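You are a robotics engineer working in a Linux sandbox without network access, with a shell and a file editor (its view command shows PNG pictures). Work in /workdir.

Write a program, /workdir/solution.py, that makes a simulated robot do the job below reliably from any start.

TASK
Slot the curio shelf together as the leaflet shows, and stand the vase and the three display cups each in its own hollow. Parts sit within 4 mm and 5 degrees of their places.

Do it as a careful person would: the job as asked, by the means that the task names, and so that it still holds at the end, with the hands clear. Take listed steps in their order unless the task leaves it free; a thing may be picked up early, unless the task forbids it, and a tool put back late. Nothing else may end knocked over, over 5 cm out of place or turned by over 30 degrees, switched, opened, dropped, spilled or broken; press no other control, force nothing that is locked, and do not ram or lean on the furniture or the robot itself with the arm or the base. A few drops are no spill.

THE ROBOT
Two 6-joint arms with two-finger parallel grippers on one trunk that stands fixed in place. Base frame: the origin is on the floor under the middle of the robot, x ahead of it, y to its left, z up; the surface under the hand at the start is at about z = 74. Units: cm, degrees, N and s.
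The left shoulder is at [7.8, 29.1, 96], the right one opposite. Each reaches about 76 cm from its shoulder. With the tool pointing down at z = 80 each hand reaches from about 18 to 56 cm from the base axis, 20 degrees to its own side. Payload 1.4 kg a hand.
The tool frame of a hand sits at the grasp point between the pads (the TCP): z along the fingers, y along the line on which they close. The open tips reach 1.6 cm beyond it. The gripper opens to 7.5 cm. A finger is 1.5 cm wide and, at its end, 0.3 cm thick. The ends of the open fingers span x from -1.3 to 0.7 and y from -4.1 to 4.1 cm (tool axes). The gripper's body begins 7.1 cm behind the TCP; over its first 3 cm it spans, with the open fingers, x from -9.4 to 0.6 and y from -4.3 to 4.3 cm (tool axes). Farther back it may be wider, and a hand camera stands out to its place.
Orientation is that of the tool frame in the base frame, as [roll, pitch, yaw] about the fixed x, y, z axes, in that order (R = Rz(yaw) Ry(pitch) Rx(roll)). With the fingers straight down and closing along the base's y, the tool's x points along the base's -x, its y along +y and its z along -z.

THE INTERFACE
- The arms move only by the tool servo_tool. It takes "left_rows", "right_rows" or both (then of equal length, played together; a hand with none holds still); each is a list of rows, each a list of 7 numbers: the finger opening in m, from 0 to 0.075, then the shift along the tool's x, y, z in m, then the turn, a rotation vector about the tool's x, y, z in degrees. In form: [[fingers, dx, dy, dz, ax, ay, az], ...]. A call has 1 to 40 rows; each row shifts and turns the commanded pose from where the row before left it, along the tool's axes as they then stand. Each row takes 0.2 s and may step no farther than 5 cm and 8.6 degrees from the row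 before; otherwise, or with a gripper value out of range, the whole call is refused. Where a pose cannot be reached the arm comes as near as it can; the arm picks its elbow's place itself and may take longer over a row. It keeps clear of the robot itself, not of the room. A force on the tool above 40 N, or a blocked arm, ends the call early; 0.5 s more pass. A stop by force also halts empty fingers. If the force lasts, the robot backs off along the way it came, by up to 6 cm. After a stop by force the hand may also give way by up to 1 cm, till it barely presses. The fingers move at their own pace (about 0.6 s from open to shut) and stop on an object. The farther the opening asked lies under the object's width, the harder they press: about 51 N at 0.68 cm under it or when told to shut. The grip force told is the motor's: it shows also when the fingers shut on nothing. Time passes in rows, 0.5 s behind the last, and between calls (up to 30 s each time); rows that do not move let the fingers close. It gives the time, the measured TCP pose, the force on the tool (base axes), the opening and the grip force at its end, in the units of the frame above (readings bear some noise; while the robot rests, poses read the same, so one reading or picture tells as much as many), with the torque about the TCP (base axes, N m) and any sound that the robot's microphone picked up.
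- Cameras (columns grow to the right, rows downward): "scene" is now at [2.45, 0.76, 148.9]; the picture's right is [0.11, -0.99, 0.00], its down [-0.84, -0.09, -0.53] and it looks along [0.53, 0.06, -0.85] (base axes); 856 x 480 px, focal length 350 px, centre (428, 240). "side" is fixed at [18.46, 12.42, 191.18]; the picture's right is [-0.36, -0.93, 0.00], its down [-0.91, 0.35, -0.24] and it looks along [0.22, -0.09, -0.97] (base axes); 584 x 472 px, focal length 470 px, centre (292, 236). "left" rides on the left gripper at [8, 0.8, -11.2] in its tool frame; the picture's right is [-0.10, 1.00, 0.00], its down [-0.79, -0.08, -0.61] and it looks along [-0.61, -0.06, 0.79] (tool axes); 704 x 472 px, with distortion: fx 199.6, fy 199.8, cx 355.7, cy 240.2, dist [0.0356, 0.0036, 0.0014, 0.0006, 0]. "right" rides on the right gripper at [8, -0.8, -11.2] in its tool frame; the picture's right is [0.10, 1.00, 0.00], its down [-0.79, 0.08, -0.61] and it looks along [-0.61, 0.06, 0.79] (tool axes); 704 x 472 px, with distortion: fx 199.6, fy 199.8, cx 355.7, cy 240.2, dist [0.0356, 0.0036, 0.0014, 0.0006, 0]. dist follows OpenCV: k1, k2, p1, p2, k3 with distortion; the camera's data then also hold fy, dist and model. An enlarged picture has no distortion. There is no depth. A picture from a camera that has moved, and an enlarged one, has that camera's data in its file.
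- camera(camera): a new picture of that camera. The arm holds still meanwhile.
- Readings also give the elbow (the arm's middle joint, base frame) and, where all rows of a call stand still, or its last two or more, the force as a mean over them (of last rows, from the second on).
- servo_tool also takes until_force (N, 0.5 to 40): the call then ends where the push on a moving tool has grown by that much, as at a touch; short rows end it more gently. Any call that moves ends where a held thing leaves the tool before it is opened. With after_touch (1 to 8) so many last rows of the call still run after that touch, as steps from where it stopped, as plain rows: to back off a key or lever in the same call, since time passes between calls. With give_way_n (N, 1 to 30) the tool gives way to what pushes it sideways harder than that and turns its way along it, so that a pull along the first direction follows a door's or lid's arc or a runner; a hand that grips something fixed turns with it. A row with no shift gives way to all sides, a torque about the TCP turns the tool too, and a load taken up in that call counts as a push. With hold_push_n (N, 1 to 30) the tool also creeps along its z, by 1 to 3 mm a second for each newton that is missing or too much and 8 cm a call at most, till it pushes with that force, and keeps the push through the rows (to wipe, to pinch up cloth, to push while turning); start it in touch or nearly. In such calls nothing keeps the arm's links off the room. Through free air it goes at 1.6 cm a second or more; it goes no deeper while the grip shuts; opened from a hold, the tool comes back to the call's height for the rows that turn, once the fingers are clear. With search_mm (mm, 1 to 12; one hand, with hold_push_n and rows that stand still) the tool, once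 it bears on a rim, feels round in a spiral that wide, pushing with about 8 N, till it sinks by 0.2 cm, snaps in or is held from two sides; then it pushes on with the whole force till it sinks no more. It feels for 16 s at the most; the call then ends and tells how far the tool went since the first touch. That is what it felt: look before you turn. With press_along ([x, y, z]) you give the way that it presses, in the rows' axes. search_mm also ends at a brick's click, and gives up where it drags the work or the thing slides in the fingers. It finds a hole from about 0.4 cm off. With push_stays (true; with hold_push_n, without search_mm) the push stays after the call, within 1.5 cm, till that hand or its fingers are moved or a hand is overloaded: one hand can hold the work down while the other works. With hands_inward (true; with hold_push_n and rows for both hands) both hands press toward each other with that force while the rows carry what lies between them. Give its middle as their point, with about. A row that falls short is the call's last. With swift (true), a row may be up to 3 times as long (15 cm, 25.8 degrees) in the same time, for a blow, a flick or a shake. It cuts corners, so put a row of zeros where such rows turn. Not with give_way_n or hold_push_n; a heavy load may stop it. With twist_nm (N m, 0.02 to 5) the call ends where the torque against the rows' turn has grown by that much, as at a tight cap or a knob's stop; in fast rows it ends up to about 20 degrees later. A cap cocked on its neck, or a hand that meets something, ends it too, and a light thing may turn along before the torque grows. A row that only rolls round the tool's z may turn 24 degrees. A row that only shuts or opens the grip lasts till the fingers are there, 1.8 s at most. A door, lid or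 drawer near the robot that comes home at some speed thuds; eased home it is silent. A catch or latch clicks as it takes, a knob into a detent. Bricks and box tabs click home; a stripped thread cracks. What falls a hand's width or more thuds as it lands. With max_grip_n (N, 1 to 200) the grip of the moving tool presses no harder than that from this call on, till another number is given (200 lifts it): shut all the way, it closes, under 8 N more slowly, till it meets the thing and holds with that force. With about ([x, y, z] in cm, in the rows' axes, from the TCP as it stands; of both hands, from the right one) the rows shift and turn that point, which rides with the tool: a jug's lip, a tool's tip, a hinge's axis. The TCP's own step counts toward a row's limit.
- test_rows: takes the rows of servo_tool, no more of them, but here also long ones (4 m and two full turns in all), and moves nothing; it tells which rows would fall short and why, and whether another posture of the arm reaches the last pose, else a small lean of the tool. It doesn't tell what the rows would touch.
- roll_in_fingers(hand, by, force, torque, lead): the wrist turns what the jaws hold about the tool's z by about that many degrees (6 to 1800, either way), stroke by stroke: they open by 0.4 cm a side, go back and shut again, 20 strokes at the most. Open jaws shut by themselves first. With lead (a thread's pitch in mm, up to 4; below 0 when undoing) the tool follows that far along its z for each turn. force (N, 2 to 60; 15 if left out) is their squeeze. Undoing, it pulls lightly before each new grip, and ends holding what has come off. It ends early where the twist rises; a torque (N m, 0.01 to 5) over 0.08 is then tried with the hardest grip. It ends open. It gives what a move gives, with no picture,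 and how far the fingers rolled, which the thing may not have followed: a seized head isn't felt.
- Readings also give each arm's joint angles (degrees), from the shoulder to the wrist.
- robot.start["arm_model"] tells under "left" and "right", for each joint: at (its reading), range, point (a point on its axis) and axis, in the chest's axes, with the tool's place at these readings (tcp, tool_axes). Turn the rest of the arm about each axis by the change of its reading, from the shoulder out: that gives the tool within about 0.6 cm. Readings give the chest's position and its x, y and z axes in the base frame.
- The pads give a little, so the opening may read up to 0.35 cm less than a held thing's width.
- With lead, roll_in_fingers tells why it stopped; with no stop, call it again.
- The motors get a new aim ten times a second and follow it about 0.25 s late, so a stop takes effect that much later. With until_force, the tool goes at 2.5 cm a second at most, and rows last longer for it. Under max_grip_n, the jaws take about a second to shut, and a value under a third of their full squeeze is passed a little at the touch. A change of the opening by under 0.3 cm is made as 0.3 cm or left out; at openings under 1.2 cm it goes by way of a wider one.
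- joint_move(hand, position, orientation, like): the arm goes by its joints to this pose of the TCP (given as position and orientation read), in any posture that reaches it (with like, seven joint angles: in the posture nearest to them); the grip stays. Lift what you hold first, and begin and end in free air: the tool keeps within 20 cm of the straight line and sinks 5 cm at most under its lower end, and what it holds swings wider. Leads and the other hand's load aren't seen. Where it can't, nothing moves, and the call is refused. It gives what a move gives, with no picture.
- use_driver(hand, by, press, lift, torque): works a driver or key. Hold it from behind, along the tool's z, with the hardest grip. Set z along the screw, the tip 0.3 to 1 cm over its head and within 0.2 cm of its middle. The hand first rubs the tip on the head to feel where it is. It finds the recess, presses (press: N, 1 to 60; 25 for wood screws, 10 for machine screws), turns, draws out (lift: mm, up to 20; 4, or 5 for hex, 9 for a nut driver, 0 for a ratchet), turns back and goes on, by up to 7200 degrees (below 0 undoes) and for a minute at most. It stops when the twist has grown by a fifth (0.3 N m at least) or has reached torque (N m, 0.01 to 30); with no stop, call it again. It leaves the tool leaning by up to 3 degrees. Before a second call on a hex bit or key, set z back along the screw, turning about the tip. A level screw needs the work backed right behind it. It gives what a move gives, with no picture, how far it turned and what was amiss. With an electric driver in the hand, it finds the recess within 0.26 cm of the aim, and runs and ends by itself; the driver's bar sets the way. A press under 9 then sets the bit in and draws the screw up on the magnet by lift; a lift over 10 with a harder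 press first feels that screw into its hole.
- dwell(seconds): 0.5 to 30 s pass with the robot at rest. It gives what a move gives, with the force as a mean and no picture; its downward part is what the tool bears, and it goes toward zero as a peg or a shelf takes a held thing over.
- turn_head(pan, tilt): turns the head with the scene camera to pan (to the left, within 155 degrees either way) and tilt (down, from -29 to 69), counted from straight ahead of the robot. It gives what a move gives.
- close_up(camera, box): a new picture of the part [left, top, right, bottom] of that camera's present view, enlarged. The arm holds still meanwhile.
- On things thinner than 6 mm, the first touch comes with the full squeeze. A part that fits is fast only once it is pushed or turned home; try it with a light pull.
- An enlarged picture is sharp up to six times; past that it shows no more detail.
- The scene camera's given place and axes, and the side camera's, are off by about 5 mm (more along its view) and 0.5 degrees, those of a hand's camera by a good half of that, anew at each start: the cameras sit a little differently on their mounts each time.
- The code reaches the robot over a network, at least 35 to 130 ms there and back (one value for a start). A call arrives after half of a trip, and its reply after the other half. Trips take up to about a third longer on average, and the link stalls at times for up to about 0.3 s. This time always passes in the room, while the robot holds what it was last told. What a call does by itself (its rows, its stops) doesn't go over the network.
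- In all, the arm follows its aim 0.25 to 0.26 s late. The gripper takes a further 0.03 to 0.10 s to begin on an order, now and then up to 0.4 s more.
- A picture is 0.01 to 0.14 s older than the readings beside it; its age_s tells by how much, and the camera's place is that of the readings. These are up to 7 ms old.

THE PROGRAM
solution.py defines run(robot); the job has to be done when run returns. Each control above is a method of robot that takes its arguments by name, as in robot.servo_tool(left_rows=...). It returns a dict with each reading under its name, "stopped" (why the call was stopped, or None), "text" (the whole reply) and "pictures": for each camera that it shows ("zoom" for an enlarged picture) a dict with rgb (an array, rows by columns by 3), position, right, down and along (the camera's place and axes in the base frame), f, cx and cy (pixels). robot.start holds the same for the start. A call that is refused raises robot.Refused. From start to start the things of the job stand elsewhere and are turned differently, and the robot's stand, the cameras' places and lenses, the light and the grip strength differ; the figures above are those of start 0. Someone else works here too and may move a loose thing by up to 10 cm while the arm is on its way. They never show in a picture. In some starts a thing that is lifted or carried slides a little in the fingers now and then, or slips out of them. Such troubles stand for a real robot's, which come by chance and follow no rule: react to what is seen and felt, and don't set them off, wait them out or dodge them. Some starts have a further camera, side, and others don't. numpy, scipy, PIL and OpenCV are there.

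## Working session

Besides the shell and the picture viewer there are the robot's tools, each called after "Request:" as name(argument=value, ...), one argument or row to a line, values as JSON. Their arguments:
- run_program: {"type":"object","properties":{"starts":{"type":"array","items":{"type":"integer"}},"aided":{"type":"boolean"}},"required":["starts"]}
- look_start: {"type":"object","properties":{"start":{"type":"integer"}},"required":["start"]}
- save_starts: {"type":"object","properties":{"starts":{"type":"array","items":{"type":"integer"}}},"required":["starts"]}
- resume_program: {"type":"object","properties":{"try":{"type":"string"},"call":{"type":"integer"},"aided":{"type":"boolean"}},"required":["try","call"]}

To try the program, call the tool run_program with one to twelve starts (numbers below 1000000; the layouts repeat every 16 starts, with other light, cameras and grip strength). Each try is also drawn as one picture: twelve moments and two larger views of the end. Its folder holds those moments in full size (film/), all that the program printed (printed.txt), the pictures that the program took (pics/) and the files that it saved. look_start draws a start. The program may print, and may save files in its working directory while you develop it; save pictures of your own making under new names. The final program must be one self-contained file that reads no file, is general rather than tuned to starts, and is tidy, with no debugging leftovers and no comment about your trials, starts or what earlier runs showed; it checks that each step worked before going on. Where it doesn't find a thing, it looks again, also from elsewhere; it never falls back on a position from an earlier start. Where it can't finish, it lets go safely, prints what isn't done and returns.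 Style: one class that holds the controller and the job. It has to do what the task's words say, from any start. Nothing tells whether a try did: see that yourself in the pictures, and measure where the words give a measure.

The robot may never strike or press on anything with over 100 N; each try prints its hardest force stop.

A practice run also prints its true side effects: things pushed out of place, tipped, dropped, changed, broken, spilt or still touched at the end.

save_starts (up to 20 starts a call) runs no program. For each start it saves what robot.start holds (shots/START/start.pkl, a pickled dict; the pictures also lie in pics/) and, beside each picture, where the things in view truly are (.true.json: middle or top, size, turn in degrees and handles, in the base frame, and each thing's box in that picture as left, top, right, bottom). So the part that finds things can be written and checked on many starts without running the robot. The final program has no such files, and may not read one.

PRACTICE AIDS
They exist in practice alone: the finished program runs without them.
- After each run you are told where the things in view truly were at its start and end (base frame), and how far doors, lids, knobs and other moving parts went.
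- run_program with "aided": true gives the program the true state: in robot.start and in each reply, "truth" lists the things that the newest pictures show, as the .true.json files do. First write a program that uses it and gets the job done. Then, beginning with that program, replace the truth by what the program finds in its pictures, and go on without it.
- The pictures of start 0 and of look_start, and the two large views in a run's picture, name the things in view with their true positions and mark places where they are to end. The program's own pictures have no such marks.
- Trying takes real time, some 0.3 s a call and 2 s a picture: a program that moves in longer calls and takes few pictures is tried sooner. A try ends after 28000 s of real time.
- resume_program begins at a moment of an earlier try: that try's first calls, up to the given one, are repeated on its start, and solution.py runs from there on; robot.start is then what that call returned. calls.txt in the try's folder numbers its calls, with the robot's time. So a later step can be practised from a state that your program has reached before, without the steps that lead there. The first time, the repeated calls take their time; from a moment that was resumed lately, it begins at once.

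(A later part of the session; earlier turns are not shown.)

Request:
run_program(
  starts=[128,129,130,131,133,134,136,138],
  aided=true,
)

```text
start 128: the program ran to its end; ended at 773 s after 329 calls; force stops 0; side effects: cs low on the floor; picture: runs/035_start128/film.png
truly, at the start (base frame, cm): shelf plinth middle [55.1, 16.6, 75.3], turned -93.0 degrees; short upright middle [44.3, -11.9, 79.0], turned -84.0 degrees; short upright middle [44.9, -17.8, 79.0], turned -84.0 degrees; short upright middle [45.5, -23.8, 79.0], turned -84.0 degrees; short upright middle [53.9, -10.9, 79.0], turned -84.0 degrees; short upright middle [54.5, -16.9, 79.0], turned -84.0 degrees; tall upright middle [55.1, -22.8, 82.6], turned -84.0 degrees; medium shelf board middle [31.5, 29.3, 74.6], turned -85.0 degrees; display cup middle [50.7, 42.1, 75.5], turned 132.0 degrees; long shelf board middle [41.9, 14.9, 74.6], turned -97.0 degrees; display cup middle [66.2, 53.4, 75.5], turned 97.0 degrees; short shelf board middle [32.9, -7.0, 74.6], turned -66.0 degrees; display cup middle [40.0, 46.5, 75.5], turned 42.0 degrees; bud vase middle [64.1, 42.1, 78.8], turned 5.0 degrees; notched bearer middle [46.5, -47.2, 75.0], turned 0.0 degrees; drip pan middle [46.5, -36.5, 75.1], turned 0.0 degrees
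truly, at the end (base frame, cm): shelf plinth middle [55.1, 16.6, 75.3], turned -93.0 degrees; short upright middle [55.8, 30.0, 79.6], turned -93.0 degrees; short upright middle [44.9, -17.8, 79.0], turned -84.0 degrees; short upright middle [45.5, -23.8, 79.0], turned -84.0 degrees; short upright middle [55.1, 16.1, 79.6], turned -93.0 degrees; short upright middle [54.4, -16.8, 79.0], turned -84.0 degrees; tall upright middle [54.4, 3.1, 83.2], turned -93.0 degrees; medium shelf board middle [50.3, 43.1, 0.6], turned 20.0 degrees; display cup middle [50.7, 42.1, 75.5], turned 132.0 degrees; long shelf board middle [41.9, 14.9, 74.6], turned -97.0 degrees; display cup middle [66.2, 53.4, 75.5], turned 97.0 degrees; short shelf board middle [32.9, -7.0, 74.6], turned -66.0 degrees; display cup middle [40.0, 46.5, 75.5], turned 42.0 degrees; bud vase middle [54.8, 9.6, 81.0], turned -27.0 degrees
Setback: the medium board is nowhere to be seen.
[329 772s] SURVEY 7s missing ['medium board'] built 4 strays {} off {}
Not in place: medium board, blue cup, short upright, long board, yellow cup, short upright, short upright, short board, red cup
[329 772s] END real 876s

start 129: the program ran to its end; ended at 1584 s after 729 calls; force stops 0; side effects: none; picture: runs/035_start129/film.png
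truly, at the start (base frame, cm): shelf plinth middle [56.6, 3.7, 75.3], turned -99.0 degrees; short upright middle [35.7, -18.7, 79.0], turned -91.0 degrees; short upright middle [35.6, -24.7, 79.0], turned -91.0 degrees; short upright middle [35.6, -30.7, 79.0], turned -91.0 degrees; short upright middle [45.3, -18.8, 79.0], turned -91.0 degrees; short upright middle [45.2, -24.8, 79.0], turned -91.0 degrees; tall upright middle [45.2, -30.8, 82.6], turned -91.0 degrees; medium shelf board middle [31.1, 14.6, 74.6], turned -93.0 degrees; display cup middle [31.3, 37.8, 75.5], turned 71.0 degrees; long shelf board middle [40.7, 6.9, 74.6], turned -92.0 degrees; display cup middle [41.1, 35.1, 75.5], turned 78.0 degrees; short shelf board middle [32.5, -6.6, 74.6], turned -89.0 degrees; display cup middle [59.4, 34.4, 75.5], turned -121.0 degrees; bud vase middle [49.6, 30.0, 78.8], turned 106.0 degrees; slotted block middle [40.4, -24.8, 75.0], turned -91.0 degrees; drip pan middle [46.5, -46.5, 75.1], turned 0.0 degrees
truly, at the end (base frame, cm): shelf plinth middle [56.6, 3.7, 75.3], turned -99.0 degrees; short upright middle [55.1, -4.9, 94.0], turned -98.0 degrees; short upright middle [56.6, 4.9, 94.0], turned -99.0 degrees; short upright middle [57.4, 9.1, 86.8], turned -99.0 degrees; short upright middle [58.7, 17.0, 79.6], turned -99.0 degrees; short upright middle [56.5, 3.2, 79.6], turned -99.0 degrees; tall upright middle [54.4, -9.6, 83.2], turned -99.0 degrees; medium shelf board middle [57.5, 10.1, 83.2], turned -99.0 degrees; display cup middle [58.1, 13.3, 85.0], turned -12.0 degrees; long shelf board middle [55.9, -0.2, 90.4], turned -99.0 degrees; display cup middle [56.0, 0.0, 92.2], turned -179.0 degrees; short shelf board middle [11.9,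 16.9, 5.2], turned 166.0 degrees; display cup middle [59.4, 34.4, 75.5], turned -121.0 degrees; bud vase middle [55.4, -3.2, 81.0], turned 107.0 degrees
Setback: the short board is nowhere to be seen.
[729 1584s] SURVEY 5s missing ['short board'] built 11 strays {} off {}
Not in place: short board, red cup
[729 1584s] END real 1931s

start 130: the program ran to its end; ended at 1449 s after 668 calls; force stops 0; side effects: none; picture: runs/035_start130/film.png
truly, at the start (base frame, cm): shelf plinth middle [56.1, 6.8, 75.3], turned -81.0 degrees; short upright middle [41.9, -15.8, 79.0], turned -91.0 degrees; short upright middle [41.8, -21.8, 79.0], turned -91.0 degrees; short upright middle [41.6, -27.8, 79.0], turned -91.0 degrees; short upright middle [51.5, -16.0, 79.0], turned -91.0 degrees; short upright middle [51.4, -22.0, 79.0], turned -91.0 degrees; tall upright middle [51.2, -28.0, 82.6], turned -91.0 degrees; medium shelf board middle [29.2, 16.7, 74.6], turned -89.0 degrees; display cup middle [36.3, 38.1, 75.5], turned -69.0 degrees; long shelf board middle [41.6, 12.4, 74.6], turned -85.0 degrees; display cup middle [69.0, 32.7, 75.5], turned 167.0 degrees; short shelf board middle [31.2, -10.5, 74.6], turned -102.0 degrees; display cup middle [65.3, 43.3, 75.5], turned -31.0 degrees; bud vase middle [46.7, 33.2, 78.8], turned 48.0 degrees; slotted block middle [46.6, -21.9, 75.0], turned -91.0 degrees; drip pan middle [46.5, -41.5, 75.1], turned 0.0 degrees
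truly, at the end (base frame, cm): shelf plinth middle [56.1, 6.8, 75.3], turned -81.0 degrees; short upright middle [54.1, 20.2, 79.6], turned -81.0 degrees; short upright middle [55.3, 12.3, 86.8], turned -82.0 degrees; short upright middle [57.4, -1.9, 94.0], turned -81.0 degrees; short upright middle [56.2, 6.4, 79.6], turned -82.0 degrees; short upright middle [55.9, 8.0, 94.0], turned -82.0 degrees; tall upright middle [58.1, -6.5, 83.2], turned -82.0 degrees; medium shelf board middle [55.1, 13.3, 83.2], turned -81.0 degrees; display cup middle [54.7, 16.6, 85.0], turned 148.0 degrees; long shelf board middle [56.7, 2.8, 90.4], turned -82.0 degrees; display cup middle [56.8, 3.0, 92.2], turned -54.0 degrees; short shelf board middle [56.6, 3.0, 97.6], turned -82.0 degrees; display cup middle [56.7, 3.1, 99.4], turned -67.0 degrees; bud vase middle [57.1, 0.0, 81.0], turned -35.0 degrees
        miss 0.05 above [0.02 0.02] lean 0.2  at [0.01 0.05]
[662 1439s]   placed real 1652s robot 1321s
[668 1448s] SURVEY 1s missing [] built 13 strays {} off {}
[668 1448s] END real 1661s

start 131: the program ran to its end; ended at 1629 s after 764 calls; force stops 0; side effects: none; picture: runs/035_start131/film.png
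truly, at the start (base frame, cm): shelf plinth middle [52.2, 2.6, 75.3], turned -88.0 degrees; short upright middle [41.3, -19.8, 79.0], turned -100.0 degrees; short upright middle [40.3, -25.7, 79.0], turned -100.0 degrees; short upright middle [39.3, -31.6, 79.0], turned -100.0 degrees; short upright middle [50.8, -21.4, 79.0], turned -100.0 degrees; short upright middle [49.8, -27.3, 79.0], turned -100.0 degrees; tall upright middle [48.8, -33.2, 82.6], turned -100.0 degrees; medium shelf board middle [25.7, 19.0, 74.6], turned -98.0 degrees; display cup middle [53.7, 26.5, 75.5], turned -76.0 degrees; long shelf board middle [36.3, 5.8, 74.6], turned -100.0 degrees; display cup middle [50.9, 42.6, 75.5], turned 112.0 degrees; short shelf board middle [24.9, -7.8, 74.6], turned -96.0 degrees; display cup middle [30.4, 34.4, 75.5], turned 47.0 degrees; bud vase middle [70.8, 38.8, 78.8], turned 83.0 degrees; slotted block middle [45.0, -26.5, 75.0], turned -100.0 degrees; drip pan middle [41.5, -46.5, 75.1], turned 0.0 degrees
truly, at the end (base frame, cm): shelf plinth middle [52.2, 2.6, 75.3], turned -88.0 degrees; short upright middle [51.7, 16.1, 79.6], turned -88.0 degrees; short upright middle [52.1, 3.9, 94.0], turned -89.0 degrees; short upright middle [52.4, -6.1, 94.0], turned -88.0 degrees; short upright middle [52.3, 2.1, 79.6], turned -88.0 degrees; short upright middle [52.0, 8.2, 86.8], turned -88.0 degrees; tall upright middle [52.7, -10.9, 83.2], turned -88.0 degrees; medium shelf board middle [52.0, 9.1, 83.2], turned -88.0 degrees; display cup middle [51.9, 12.5, 85.0], turned -80.0 degrees; long shelf board middle [52.3, -1.3, 90.4], turned -88.0 degrees; display cup middle [52.4, -1.1, 92.2], turned 53.0 degrees; short shelf board middle [52.3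, -1.1, 97.6], turned -88.0 degrees; display cup middle [52.1, -1.1, 99.4], turned 163.0 degrees; bud vase middle [52.6, -4.3, 81.0], turned 37.0 degrees
        miss 0.19 above [0.03 0.03] lean 1.1  at [-0.18  0.07]
[758 1618s]   placed real 1965s robot 1576s
[764 1629s] SURVEY 1s missing [] built 13 strays {} off {}
[764 1629s] END real 1973s

start 133: the program ran to its end; ended at 1179 s after 575 calls; force stops 0; side effects: none; picture: runs/035_start133/film.png
truly, at the start (base frame, cm): shelf plinth middle [56.0, 5.5, 75.3], turned -72.0 degrees; short upright middle [44.0, -17.4, 79.0], turned -107.0 degrees; short upright middle [42.3, -23.2, 79.0], turned -107.0 degrees; short upright middle [40.5, -28.9, 79.0], turned -107.0 degrees; short upright middle [53.2, -20.2, 79.0], turned -107.0 degrees; short upright middle [51.5, -25.9, 79.0], turned -107.0 degrees; tall upright middle [49.7, -31.7, 82.6], turned -107.0 degrees; medium shelf board middle [37.0, 27.0, 74.6], turned 106.0 degrees; display cup middle [63.6, 29.2, 75.5], turned -159.0 degrees; long shelf board middle [40.9, 3.5, 74.6], turned -89.0 degrees; display cup middle [49.0, 29.9, 75.5], turned 29.0 degrees; short shelf board middle [32.1, -2.3, 74.6], turned -91.0 degrees; display cup middle [55.6, 41.0, 75.5], turned -172.0 degrees; bud vase middle [33.5, 41.7, 78.8], turned 50.0 degrees; slotted block middle [46.9, -24.6, 75.0], turned -107.0 degrees; drip pan middle [46.5, -46.5, 75.1], turned 0.0 degrees
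truly, at the end (base frame, cm): shelf plinth middle [56.0, 5.5, 75.3], turned -71.0 degrees; short upright middle [51.7, 18.3, 79.6], turned -71.0 degrees; short upright middle [54.3, 10.7, 86.8], turned -72.0 degrees; short upright middle [58.7, -2.9, 94.0], turned -73.0 degrees; short upright middle [56.1, 5.0, 79.6], turned -72.0 degrees; short upright middle [55.6, 6.6, 94.0], turned -73.0 degrees; tall upright middle [60.2, -7.3, 83.2], turned -72.0 degrees; medium shelf board middle [54.0, 11.7, 83.2], turned -72.0 degrees; display cup middle [52.8, 14.8, 85.0], turned 105.0 degrees; long shelf board middle [57.2, 1.7, 90.4], turned -72.0 degrees; display cup middle [57.1, 1.8, 92.2], turned -144.0 degrees; short shelf board middle [14.5, 14.9, 5.2], turned 117.0 degrees; display cup middle [55.6, 41.0, 75.5], turned -172.0 degrees; bud vase middle [58.2, -1.2, 81.0], turned -62.0 degrees
Setback: the short board is out of reach.
[575 1169s] SURVEY 1s missing [] built 11 strays {'short board': ([56.3, 14.2, 78.3], -0.96, [])} off {'short board': [41.9, -0.5, 73.1]}
Not in place: short board, red cup
[575 1169s] END real 1400s

start 134: the program ran to its end; ended at 1415 s after 689 calls; force stops 0; side effects: cs low was dropped, not set down; cs mid was dropped, not set down; picture: runs/035_start134/film.png
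truly, at the start (base frame, cm): shelf plinth middle [56.4, 7.8, 75.3], turned -82.0 degrees; short upright middle [44.9, -17.8, 79.0], turned -85.0 degrees; short upright middle [45.4, -23.8, 79.0], turned -85.0 degrees; short upright middle [46.0, -29.8, 79.0], turned -85.0 degrees; short upright middle [54.4, -16.9, 79.0], turned -85.0 degrees; short upright middle [55.0, -22.9, 79.0], turned -85.0 degrees; tall upright middle [55.5, -28.9, 82.6], turned -85.0 degrees; medium shelf board middle [30.0, 24.4, 74.6], turned -86.0 degrees; display cup middle [39.2, 29.3, 75.5], turned 60.0 degrees; long shelf board middle [42.1, 4.8, 74.6], turned -87.0 degrees; display cup middle [43.6, 45.2, 75.5], turned -166.0 degrees; short shelf board middle [30.8, -1.2, 74.6], turned -99.0 degrees; display cup middle [64.6, 38.1, 75.5], turned 144.0 degrees; bud vase middle [72.2, 31.1, 78.8], turned 90.0 degrees; notched bearer middle [46.5, -52.2, 75.0], turned 0.0 degrees; drip pan middle [46.5, -41.5, 75.1], turned 0.0 degrees
truly, at the end (base frame, cm): shelf plinth middle [56.4, 7.8, 75.3], turned -82.0 degrees; short upright middle [54.5, 21.2, 79.6], turned -82.0 degrees; short upright middle [55.6, 13.3, 86.8], turned -82.0 degrees; short upright middle [57.6, -0.9, 94.0], turned -82.0 degrees; short upright middle [56.5, 7.3, 79.6], turned -82.0 degrees; short upright middle [56.2, 9.0, 94.0], turned -82.0 degrees; tall upright middle [58.3, -5.6, 83.2], turned -82.0 degrees; medium shelf board middle [55.5, 14.2, 83.2], turned -82.0 degrees; display cup middle [55.0, 17.5, 85.0], turned -54.0 degrees; long shelf board middle [56.9, 3.9, 90.4], turned -82.0 degrees; display cup middle [56.9, 4.0, 92.2], turned -97.0 degrees; short shelf board middle [56.8, 4.0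, 97.6], turned -82.0 degrees; display cup middle [56.7, 4.0, 99.4], turned 122.0 degrees; bud vase middle [57.4, 0.8, 81.0], turned 86.0 degrees
        miss 0.09 above [0.02 0.02] lean 0.2  at [-0.09 -0.01]
[683 1405s]   placed real 1713s robot 1370s
[689 1414s] SURVEY 1s missing [] built 13 strays {} off {}
[689 1414s] END real 1722s

start 136: the program ran to its end; ended at 1993 s after 835 calls; force stops 1, the hardest at 40 N; side effects: cs short1 is still touched; picture: runs/035_start136/film.png
truly, at the start (base frame, cm): shelf plinth middle [55.1, 14.4, 75.3], turned -99.0 degrees; short upright middle [34.8, -11.9, 79.0], turned -76.0 degrees; short upright middle [36.3, -17.7, 79.0], turned -76.0 degrees; short upright middle [37.8, -23.5, 79.0], turned -76.0 degrees; short upright middle [44.1, -9.5, 79.0], turned -76.0 degrees; short upright middle [45.6, -15.3, 79.0], turned -76.0 degrees; tall upright middle [47.1, -21.1, 82.6], turned -76.0 degrees; medium shelf board middle [32.0, 27.6, 74.6], turned 83.0 degrees; display cup middle [33.7, 51.8, 75.5], turned 29.0 degrees; long shelf board middle [41.3, 21.6, 74.6], turned -92.0 degrees; display cup middle [57.1, 41.8, 75.5], turned 175.0 degrees; short shelf board middle [33.0, 9.0, 74.6], turned -92.0 degrees; display cup middle [60.6, 54.3, 75.5], turned 47.0 degrees; bud vase middle [41.9, 51.0, 78.8], turned -19.0 degrees; slotted block middle [41.0, -16.5, 75.0], turned -76.0 degrees; drip pan middle [46.5, -36.5, 75.1], turned 0.0 degrees
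truly, at the end (base frame, cm): shelf plinth middle [55.1, 14.4, 75.3], turned -99.0 degrees; short upright middle [55.0, 13.9, 79.6], turned -99.0 degrees; short upright middle [44.3, 29.5, 120.3], turned 91.0 degrees; short upright middle [38.9, -21.0, 79.0], turned -69.0 degrees; short upright middle [57.2, 27.7, 79.6], turned -99.0 degrees; short upright middle [55.9, 19.8, 86.8], turned -99.0 degrees; tall upright middle [52.9, 1.1, 83.2], turned -99.0 degrees; medium shelf board middle [56.1, 20.8, 83.2], turned -99.0 degrees; display cup middle [56.5, 24.1, 85.0], turned 149.0 degrees; long shelf board middle [54.4, 10.5, 90.4], turned 81.0 degrees; display cup middle [54.4, 10.4, 92.2], turned -30.0 degrees; short shelf board middle [33.0, 9.0, 74.6], turned -92.0 degrees; display cup middle [60.6, 54.3, 75.5], turned 47.0 degrees; bud vase middle [28.7, -37.0, 76.5], turned 3.0 degrees
[831 1972s] PLACE left short upright 3 on None
[834 1985s]   look l short upright 3 ag 0.39/0.69 hand [ 0.17 -0.06 -0.03] 0.5° part [-0.03  0.01  0.01] 0.6° err [-0.16  0.13 -0.32] yaw 0.4
Not in place: vase, short upright, short upright, short board, red cup
[835 1993s] END real 2358s

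start 138: the program ran to its end; ended at 1018 s after 429 calls; force stops 0; side effects: cs mid is still touched; picture: runs/035_start138/film.png
truly, at the start (base frame, cm): shelf plinth middle [55.0, 6.0, 75.3], turned -79.0 degrees; short upright middle [44.8, -20.4, 79.0], turned -78.0 degrees; short upright middle [46.1, -26.3, 79.0], turned -78.0 degrees; short upright middle [47.3, -32.2, 79.0], turned -78.0 degrees; short upright middle [54.2, -18.4, 79.0], turned -78.0 degrees; short upright middle [55.4, -24.3, 79.0], turned -78.0 degrees; tall upright middle [56.7, -30.2, 82.6], turned -78.0 degrees; medium shelf board middle [32.0, 20.5, 74.6], turned -85.0 degrees; display cup middle [41.8, 28.9, 75.5], turned -66.0 degrees; long shelf board middle [40.8, 4.6, 74.6], turned -92.0 degrees; display cup middle [69.9, 27.7, 75.5], turned -15.0 degrees; short shelf board middle [31.7, -13.5, 74.6], turned -89.0 degrees; display cup middle [50.6, 28.9, 75.5], turned -50.0 degrees; bud vase middle [64.8, 40.2, 78.8], turned 72.0 degrees; drip pan middle [46.5, -46.5, 75.1], turned 0.0 degrees; notched bearer middle [46.5, -57.2, 75.0], turned 0.0 degrees
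truly, at the end (base frame, cm): shelf plinth middle [55.0, 6.0, 75.3], turned -79.0 degrees; short upright middle [52.5, 19.3, 79.6], turned -79.0 degrees; short upright middle [46.0, -26.3, 79.0], turned -78.0 degrees; short upright middle [53.9, 11.4, 86.8], turned -80.0 degrees; short upright middle [55.0, 5.5, 79.6], turned -79.0 degrees; short upright middle [55.4, -24.3, 79.0], turned -78.0 degrees; tall upright middle [57.5, -7.2, 83.2], turned -80.0 degrees; medium shelf board middle [53.7, 12.4, 83.2], turned -80.0 degrees; display cup middle [53.2, 15.5, 85.0], turned 151.0 degrees; long shelf board middle [25.9, 9.1, 80.4], turned 178.0 degrees; display cup middle [69.9, 27.7, 75.5], turned -15.0 degrees; short shelf board middle [31.7, -13.5, 74.6], turned -89.0 degrees; display cup middle [50.6, 28.9, 75.5], turned -50.0 degrees; bud vase middle [56.3, -0.9, 81.0], turned 34.0 degrees
Setback: the long board is nowhere to be seen.
[429 1017s] SURVEY 13s missing ['long board'] built 7 strays {} off {}
Not in place: long board, yellow cup, short upright, short upright, short board, red cup
[429 1017s] END real 1276s
```

```bash
cd /workdir; ls; cat cfg.py
```

```text
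__pycache__
base_dry.txt
base_seq.txt
base_t39.txt
build.py
cfg.py
dbg.py
dev.py
dev_solution.py
devjob.py
dry.py
e1.py
e2.py
ed1.py
ed10.py
ed11.py
ed12.py
ed13.py
ed14.py
ed15.py
ed16.py
ed17.py
ed18.py
ed2.py
ed3.py
ed4.py
ed5.py
ed6.py
ed7.py
ed8.py
ed9.py
ev.py
ev2.py
exp1.py
exp2.py
exp2_old.py
exp_solution.py
ins.py
job.py
kin.py
lib0.py
lint.py
mont.py
pics
plan_view.py
reach.py
resume.py
rp.py
runs
seq.py
shots
sl.py
solution.py
solution_v1.py
solution_v2.py
src
src_v1
src_v2
src_v3
src_v4
src_v5
src_v6
src_v7
src_v8
src_v9
start0
sub.py
sweep.npy
t1.py
t10.py
t11.py
t12.py
t13.py
t14.py
t15.py
t16.py
t17.py
t18.py
t19.py
t2.py
t20.py
t21.py
t22.py
t23.py
t24.py
t25.py
t26.py
t27.py
t28.py
t29.py
t3.py
t30.py
t31.py
t32.py
t33.py
t34.py
t35.py
t36.py
t37.py
t38.py
t39.py
t4.py
t40.py
t41.py
t42.py
t43.py
t44.py
t45.py
t46.py
t47.py
t5.py
t6.py
t7.py
t8.py
t9.py
tc.py
tk.py
tl.py
tl2.py
tr.py
ts.py
v
vis.py
DROP=0.7; TOSS=1; KINDS='board,cup'; STEPS_MAX=99; HEIGHT=(6,20); CUP_HEIGHT=(4,12)
```

```bash
cd /workdir; python ev2.py 035 2>&1 | cut -c1-220 | head -150
```

```text
== 128 8 S built 0 strays {}; 48(PL u5) S built 1 strays {}; 90(PL u4) S built 2 strays {}; 140(PR tall upR) S built 3 strays {}; 142(TL medium board) *medium shelf board at [30.9 20.4 74.6] -85.0 was [31.5 29.3 74.6]; 1
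== 129 8 S built 0 strays {}; 52(PL u4) S built 1 strays {}; 94(PR u2) S built 2 strays {}; 132(PR tall upR) S built 3 strays {}; 141(TL medium board) !! call 142 [stopped in row 6 (left hand): the held thing left the to
== 130 8 S built 0 strays {}; 46(PL u5) S built 1 strays {}; 84(PR u4) S built 2 strays {}; 122(PR tall upR) S built 3 strays {}; 133(TL medium board) TOSS medium board [33.33 28.23 90.96] up -0.13; 141 TURNED OVER mediu
== 131 8 S built 0 strays {}; 14(TL u5) !u5 isnt where it was.; 21 S built 0 strays {}; 59(PL u5) S built 1 strays {}; 99(PR u4) S built 2 strays {}; 141(PR tall upR) S built 3 strays {}; 179(PL medium board) S built 4 s
== 133 8 S built 0 strays {}; 50(PL u5) S built 1 strays {}; 88(PR u4) S built 2 strays {}; 128(PR tall upR) S built 3 strays {}; 130(TL medium board) *medium shelf board at [29.9 29.9 74.6] 106.0 was [37 27 74.6]; 132 !
== 134 8 S built 0 strays {}; 51(PL u5) S built 1 strays {}; 95(PR u4) S built 2 strays {}; 139(PR tall upR) S built 3 strays {}; 150(TL medium board) TOSS medium board [32.64 16.26 95.79] up -0.11; 150 !! call 151 [hear
== 136 8 S built 0 strays {}; 48(PL u4) S built 1 strays {}; 92(PL u5) S built 2 strays {}; 132(PR tall upR) S built 3 strays {}; 142(TL medium board) TOSS medium board [36.87 -5.6 94.15] up 0.07; 142 !! call 143 [heard:
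== 138 8 S built 0 strays {}; 46(PL u5) S built 1 strays {}; 84(PR u4) S built 2 strays {}; 126(PR tall upR) S built 3 strays {}; 164(PL medium board) S built 4 strays {}; 174(TL blue cup) TOSS blue cup [32.17 28.64 81.0
```

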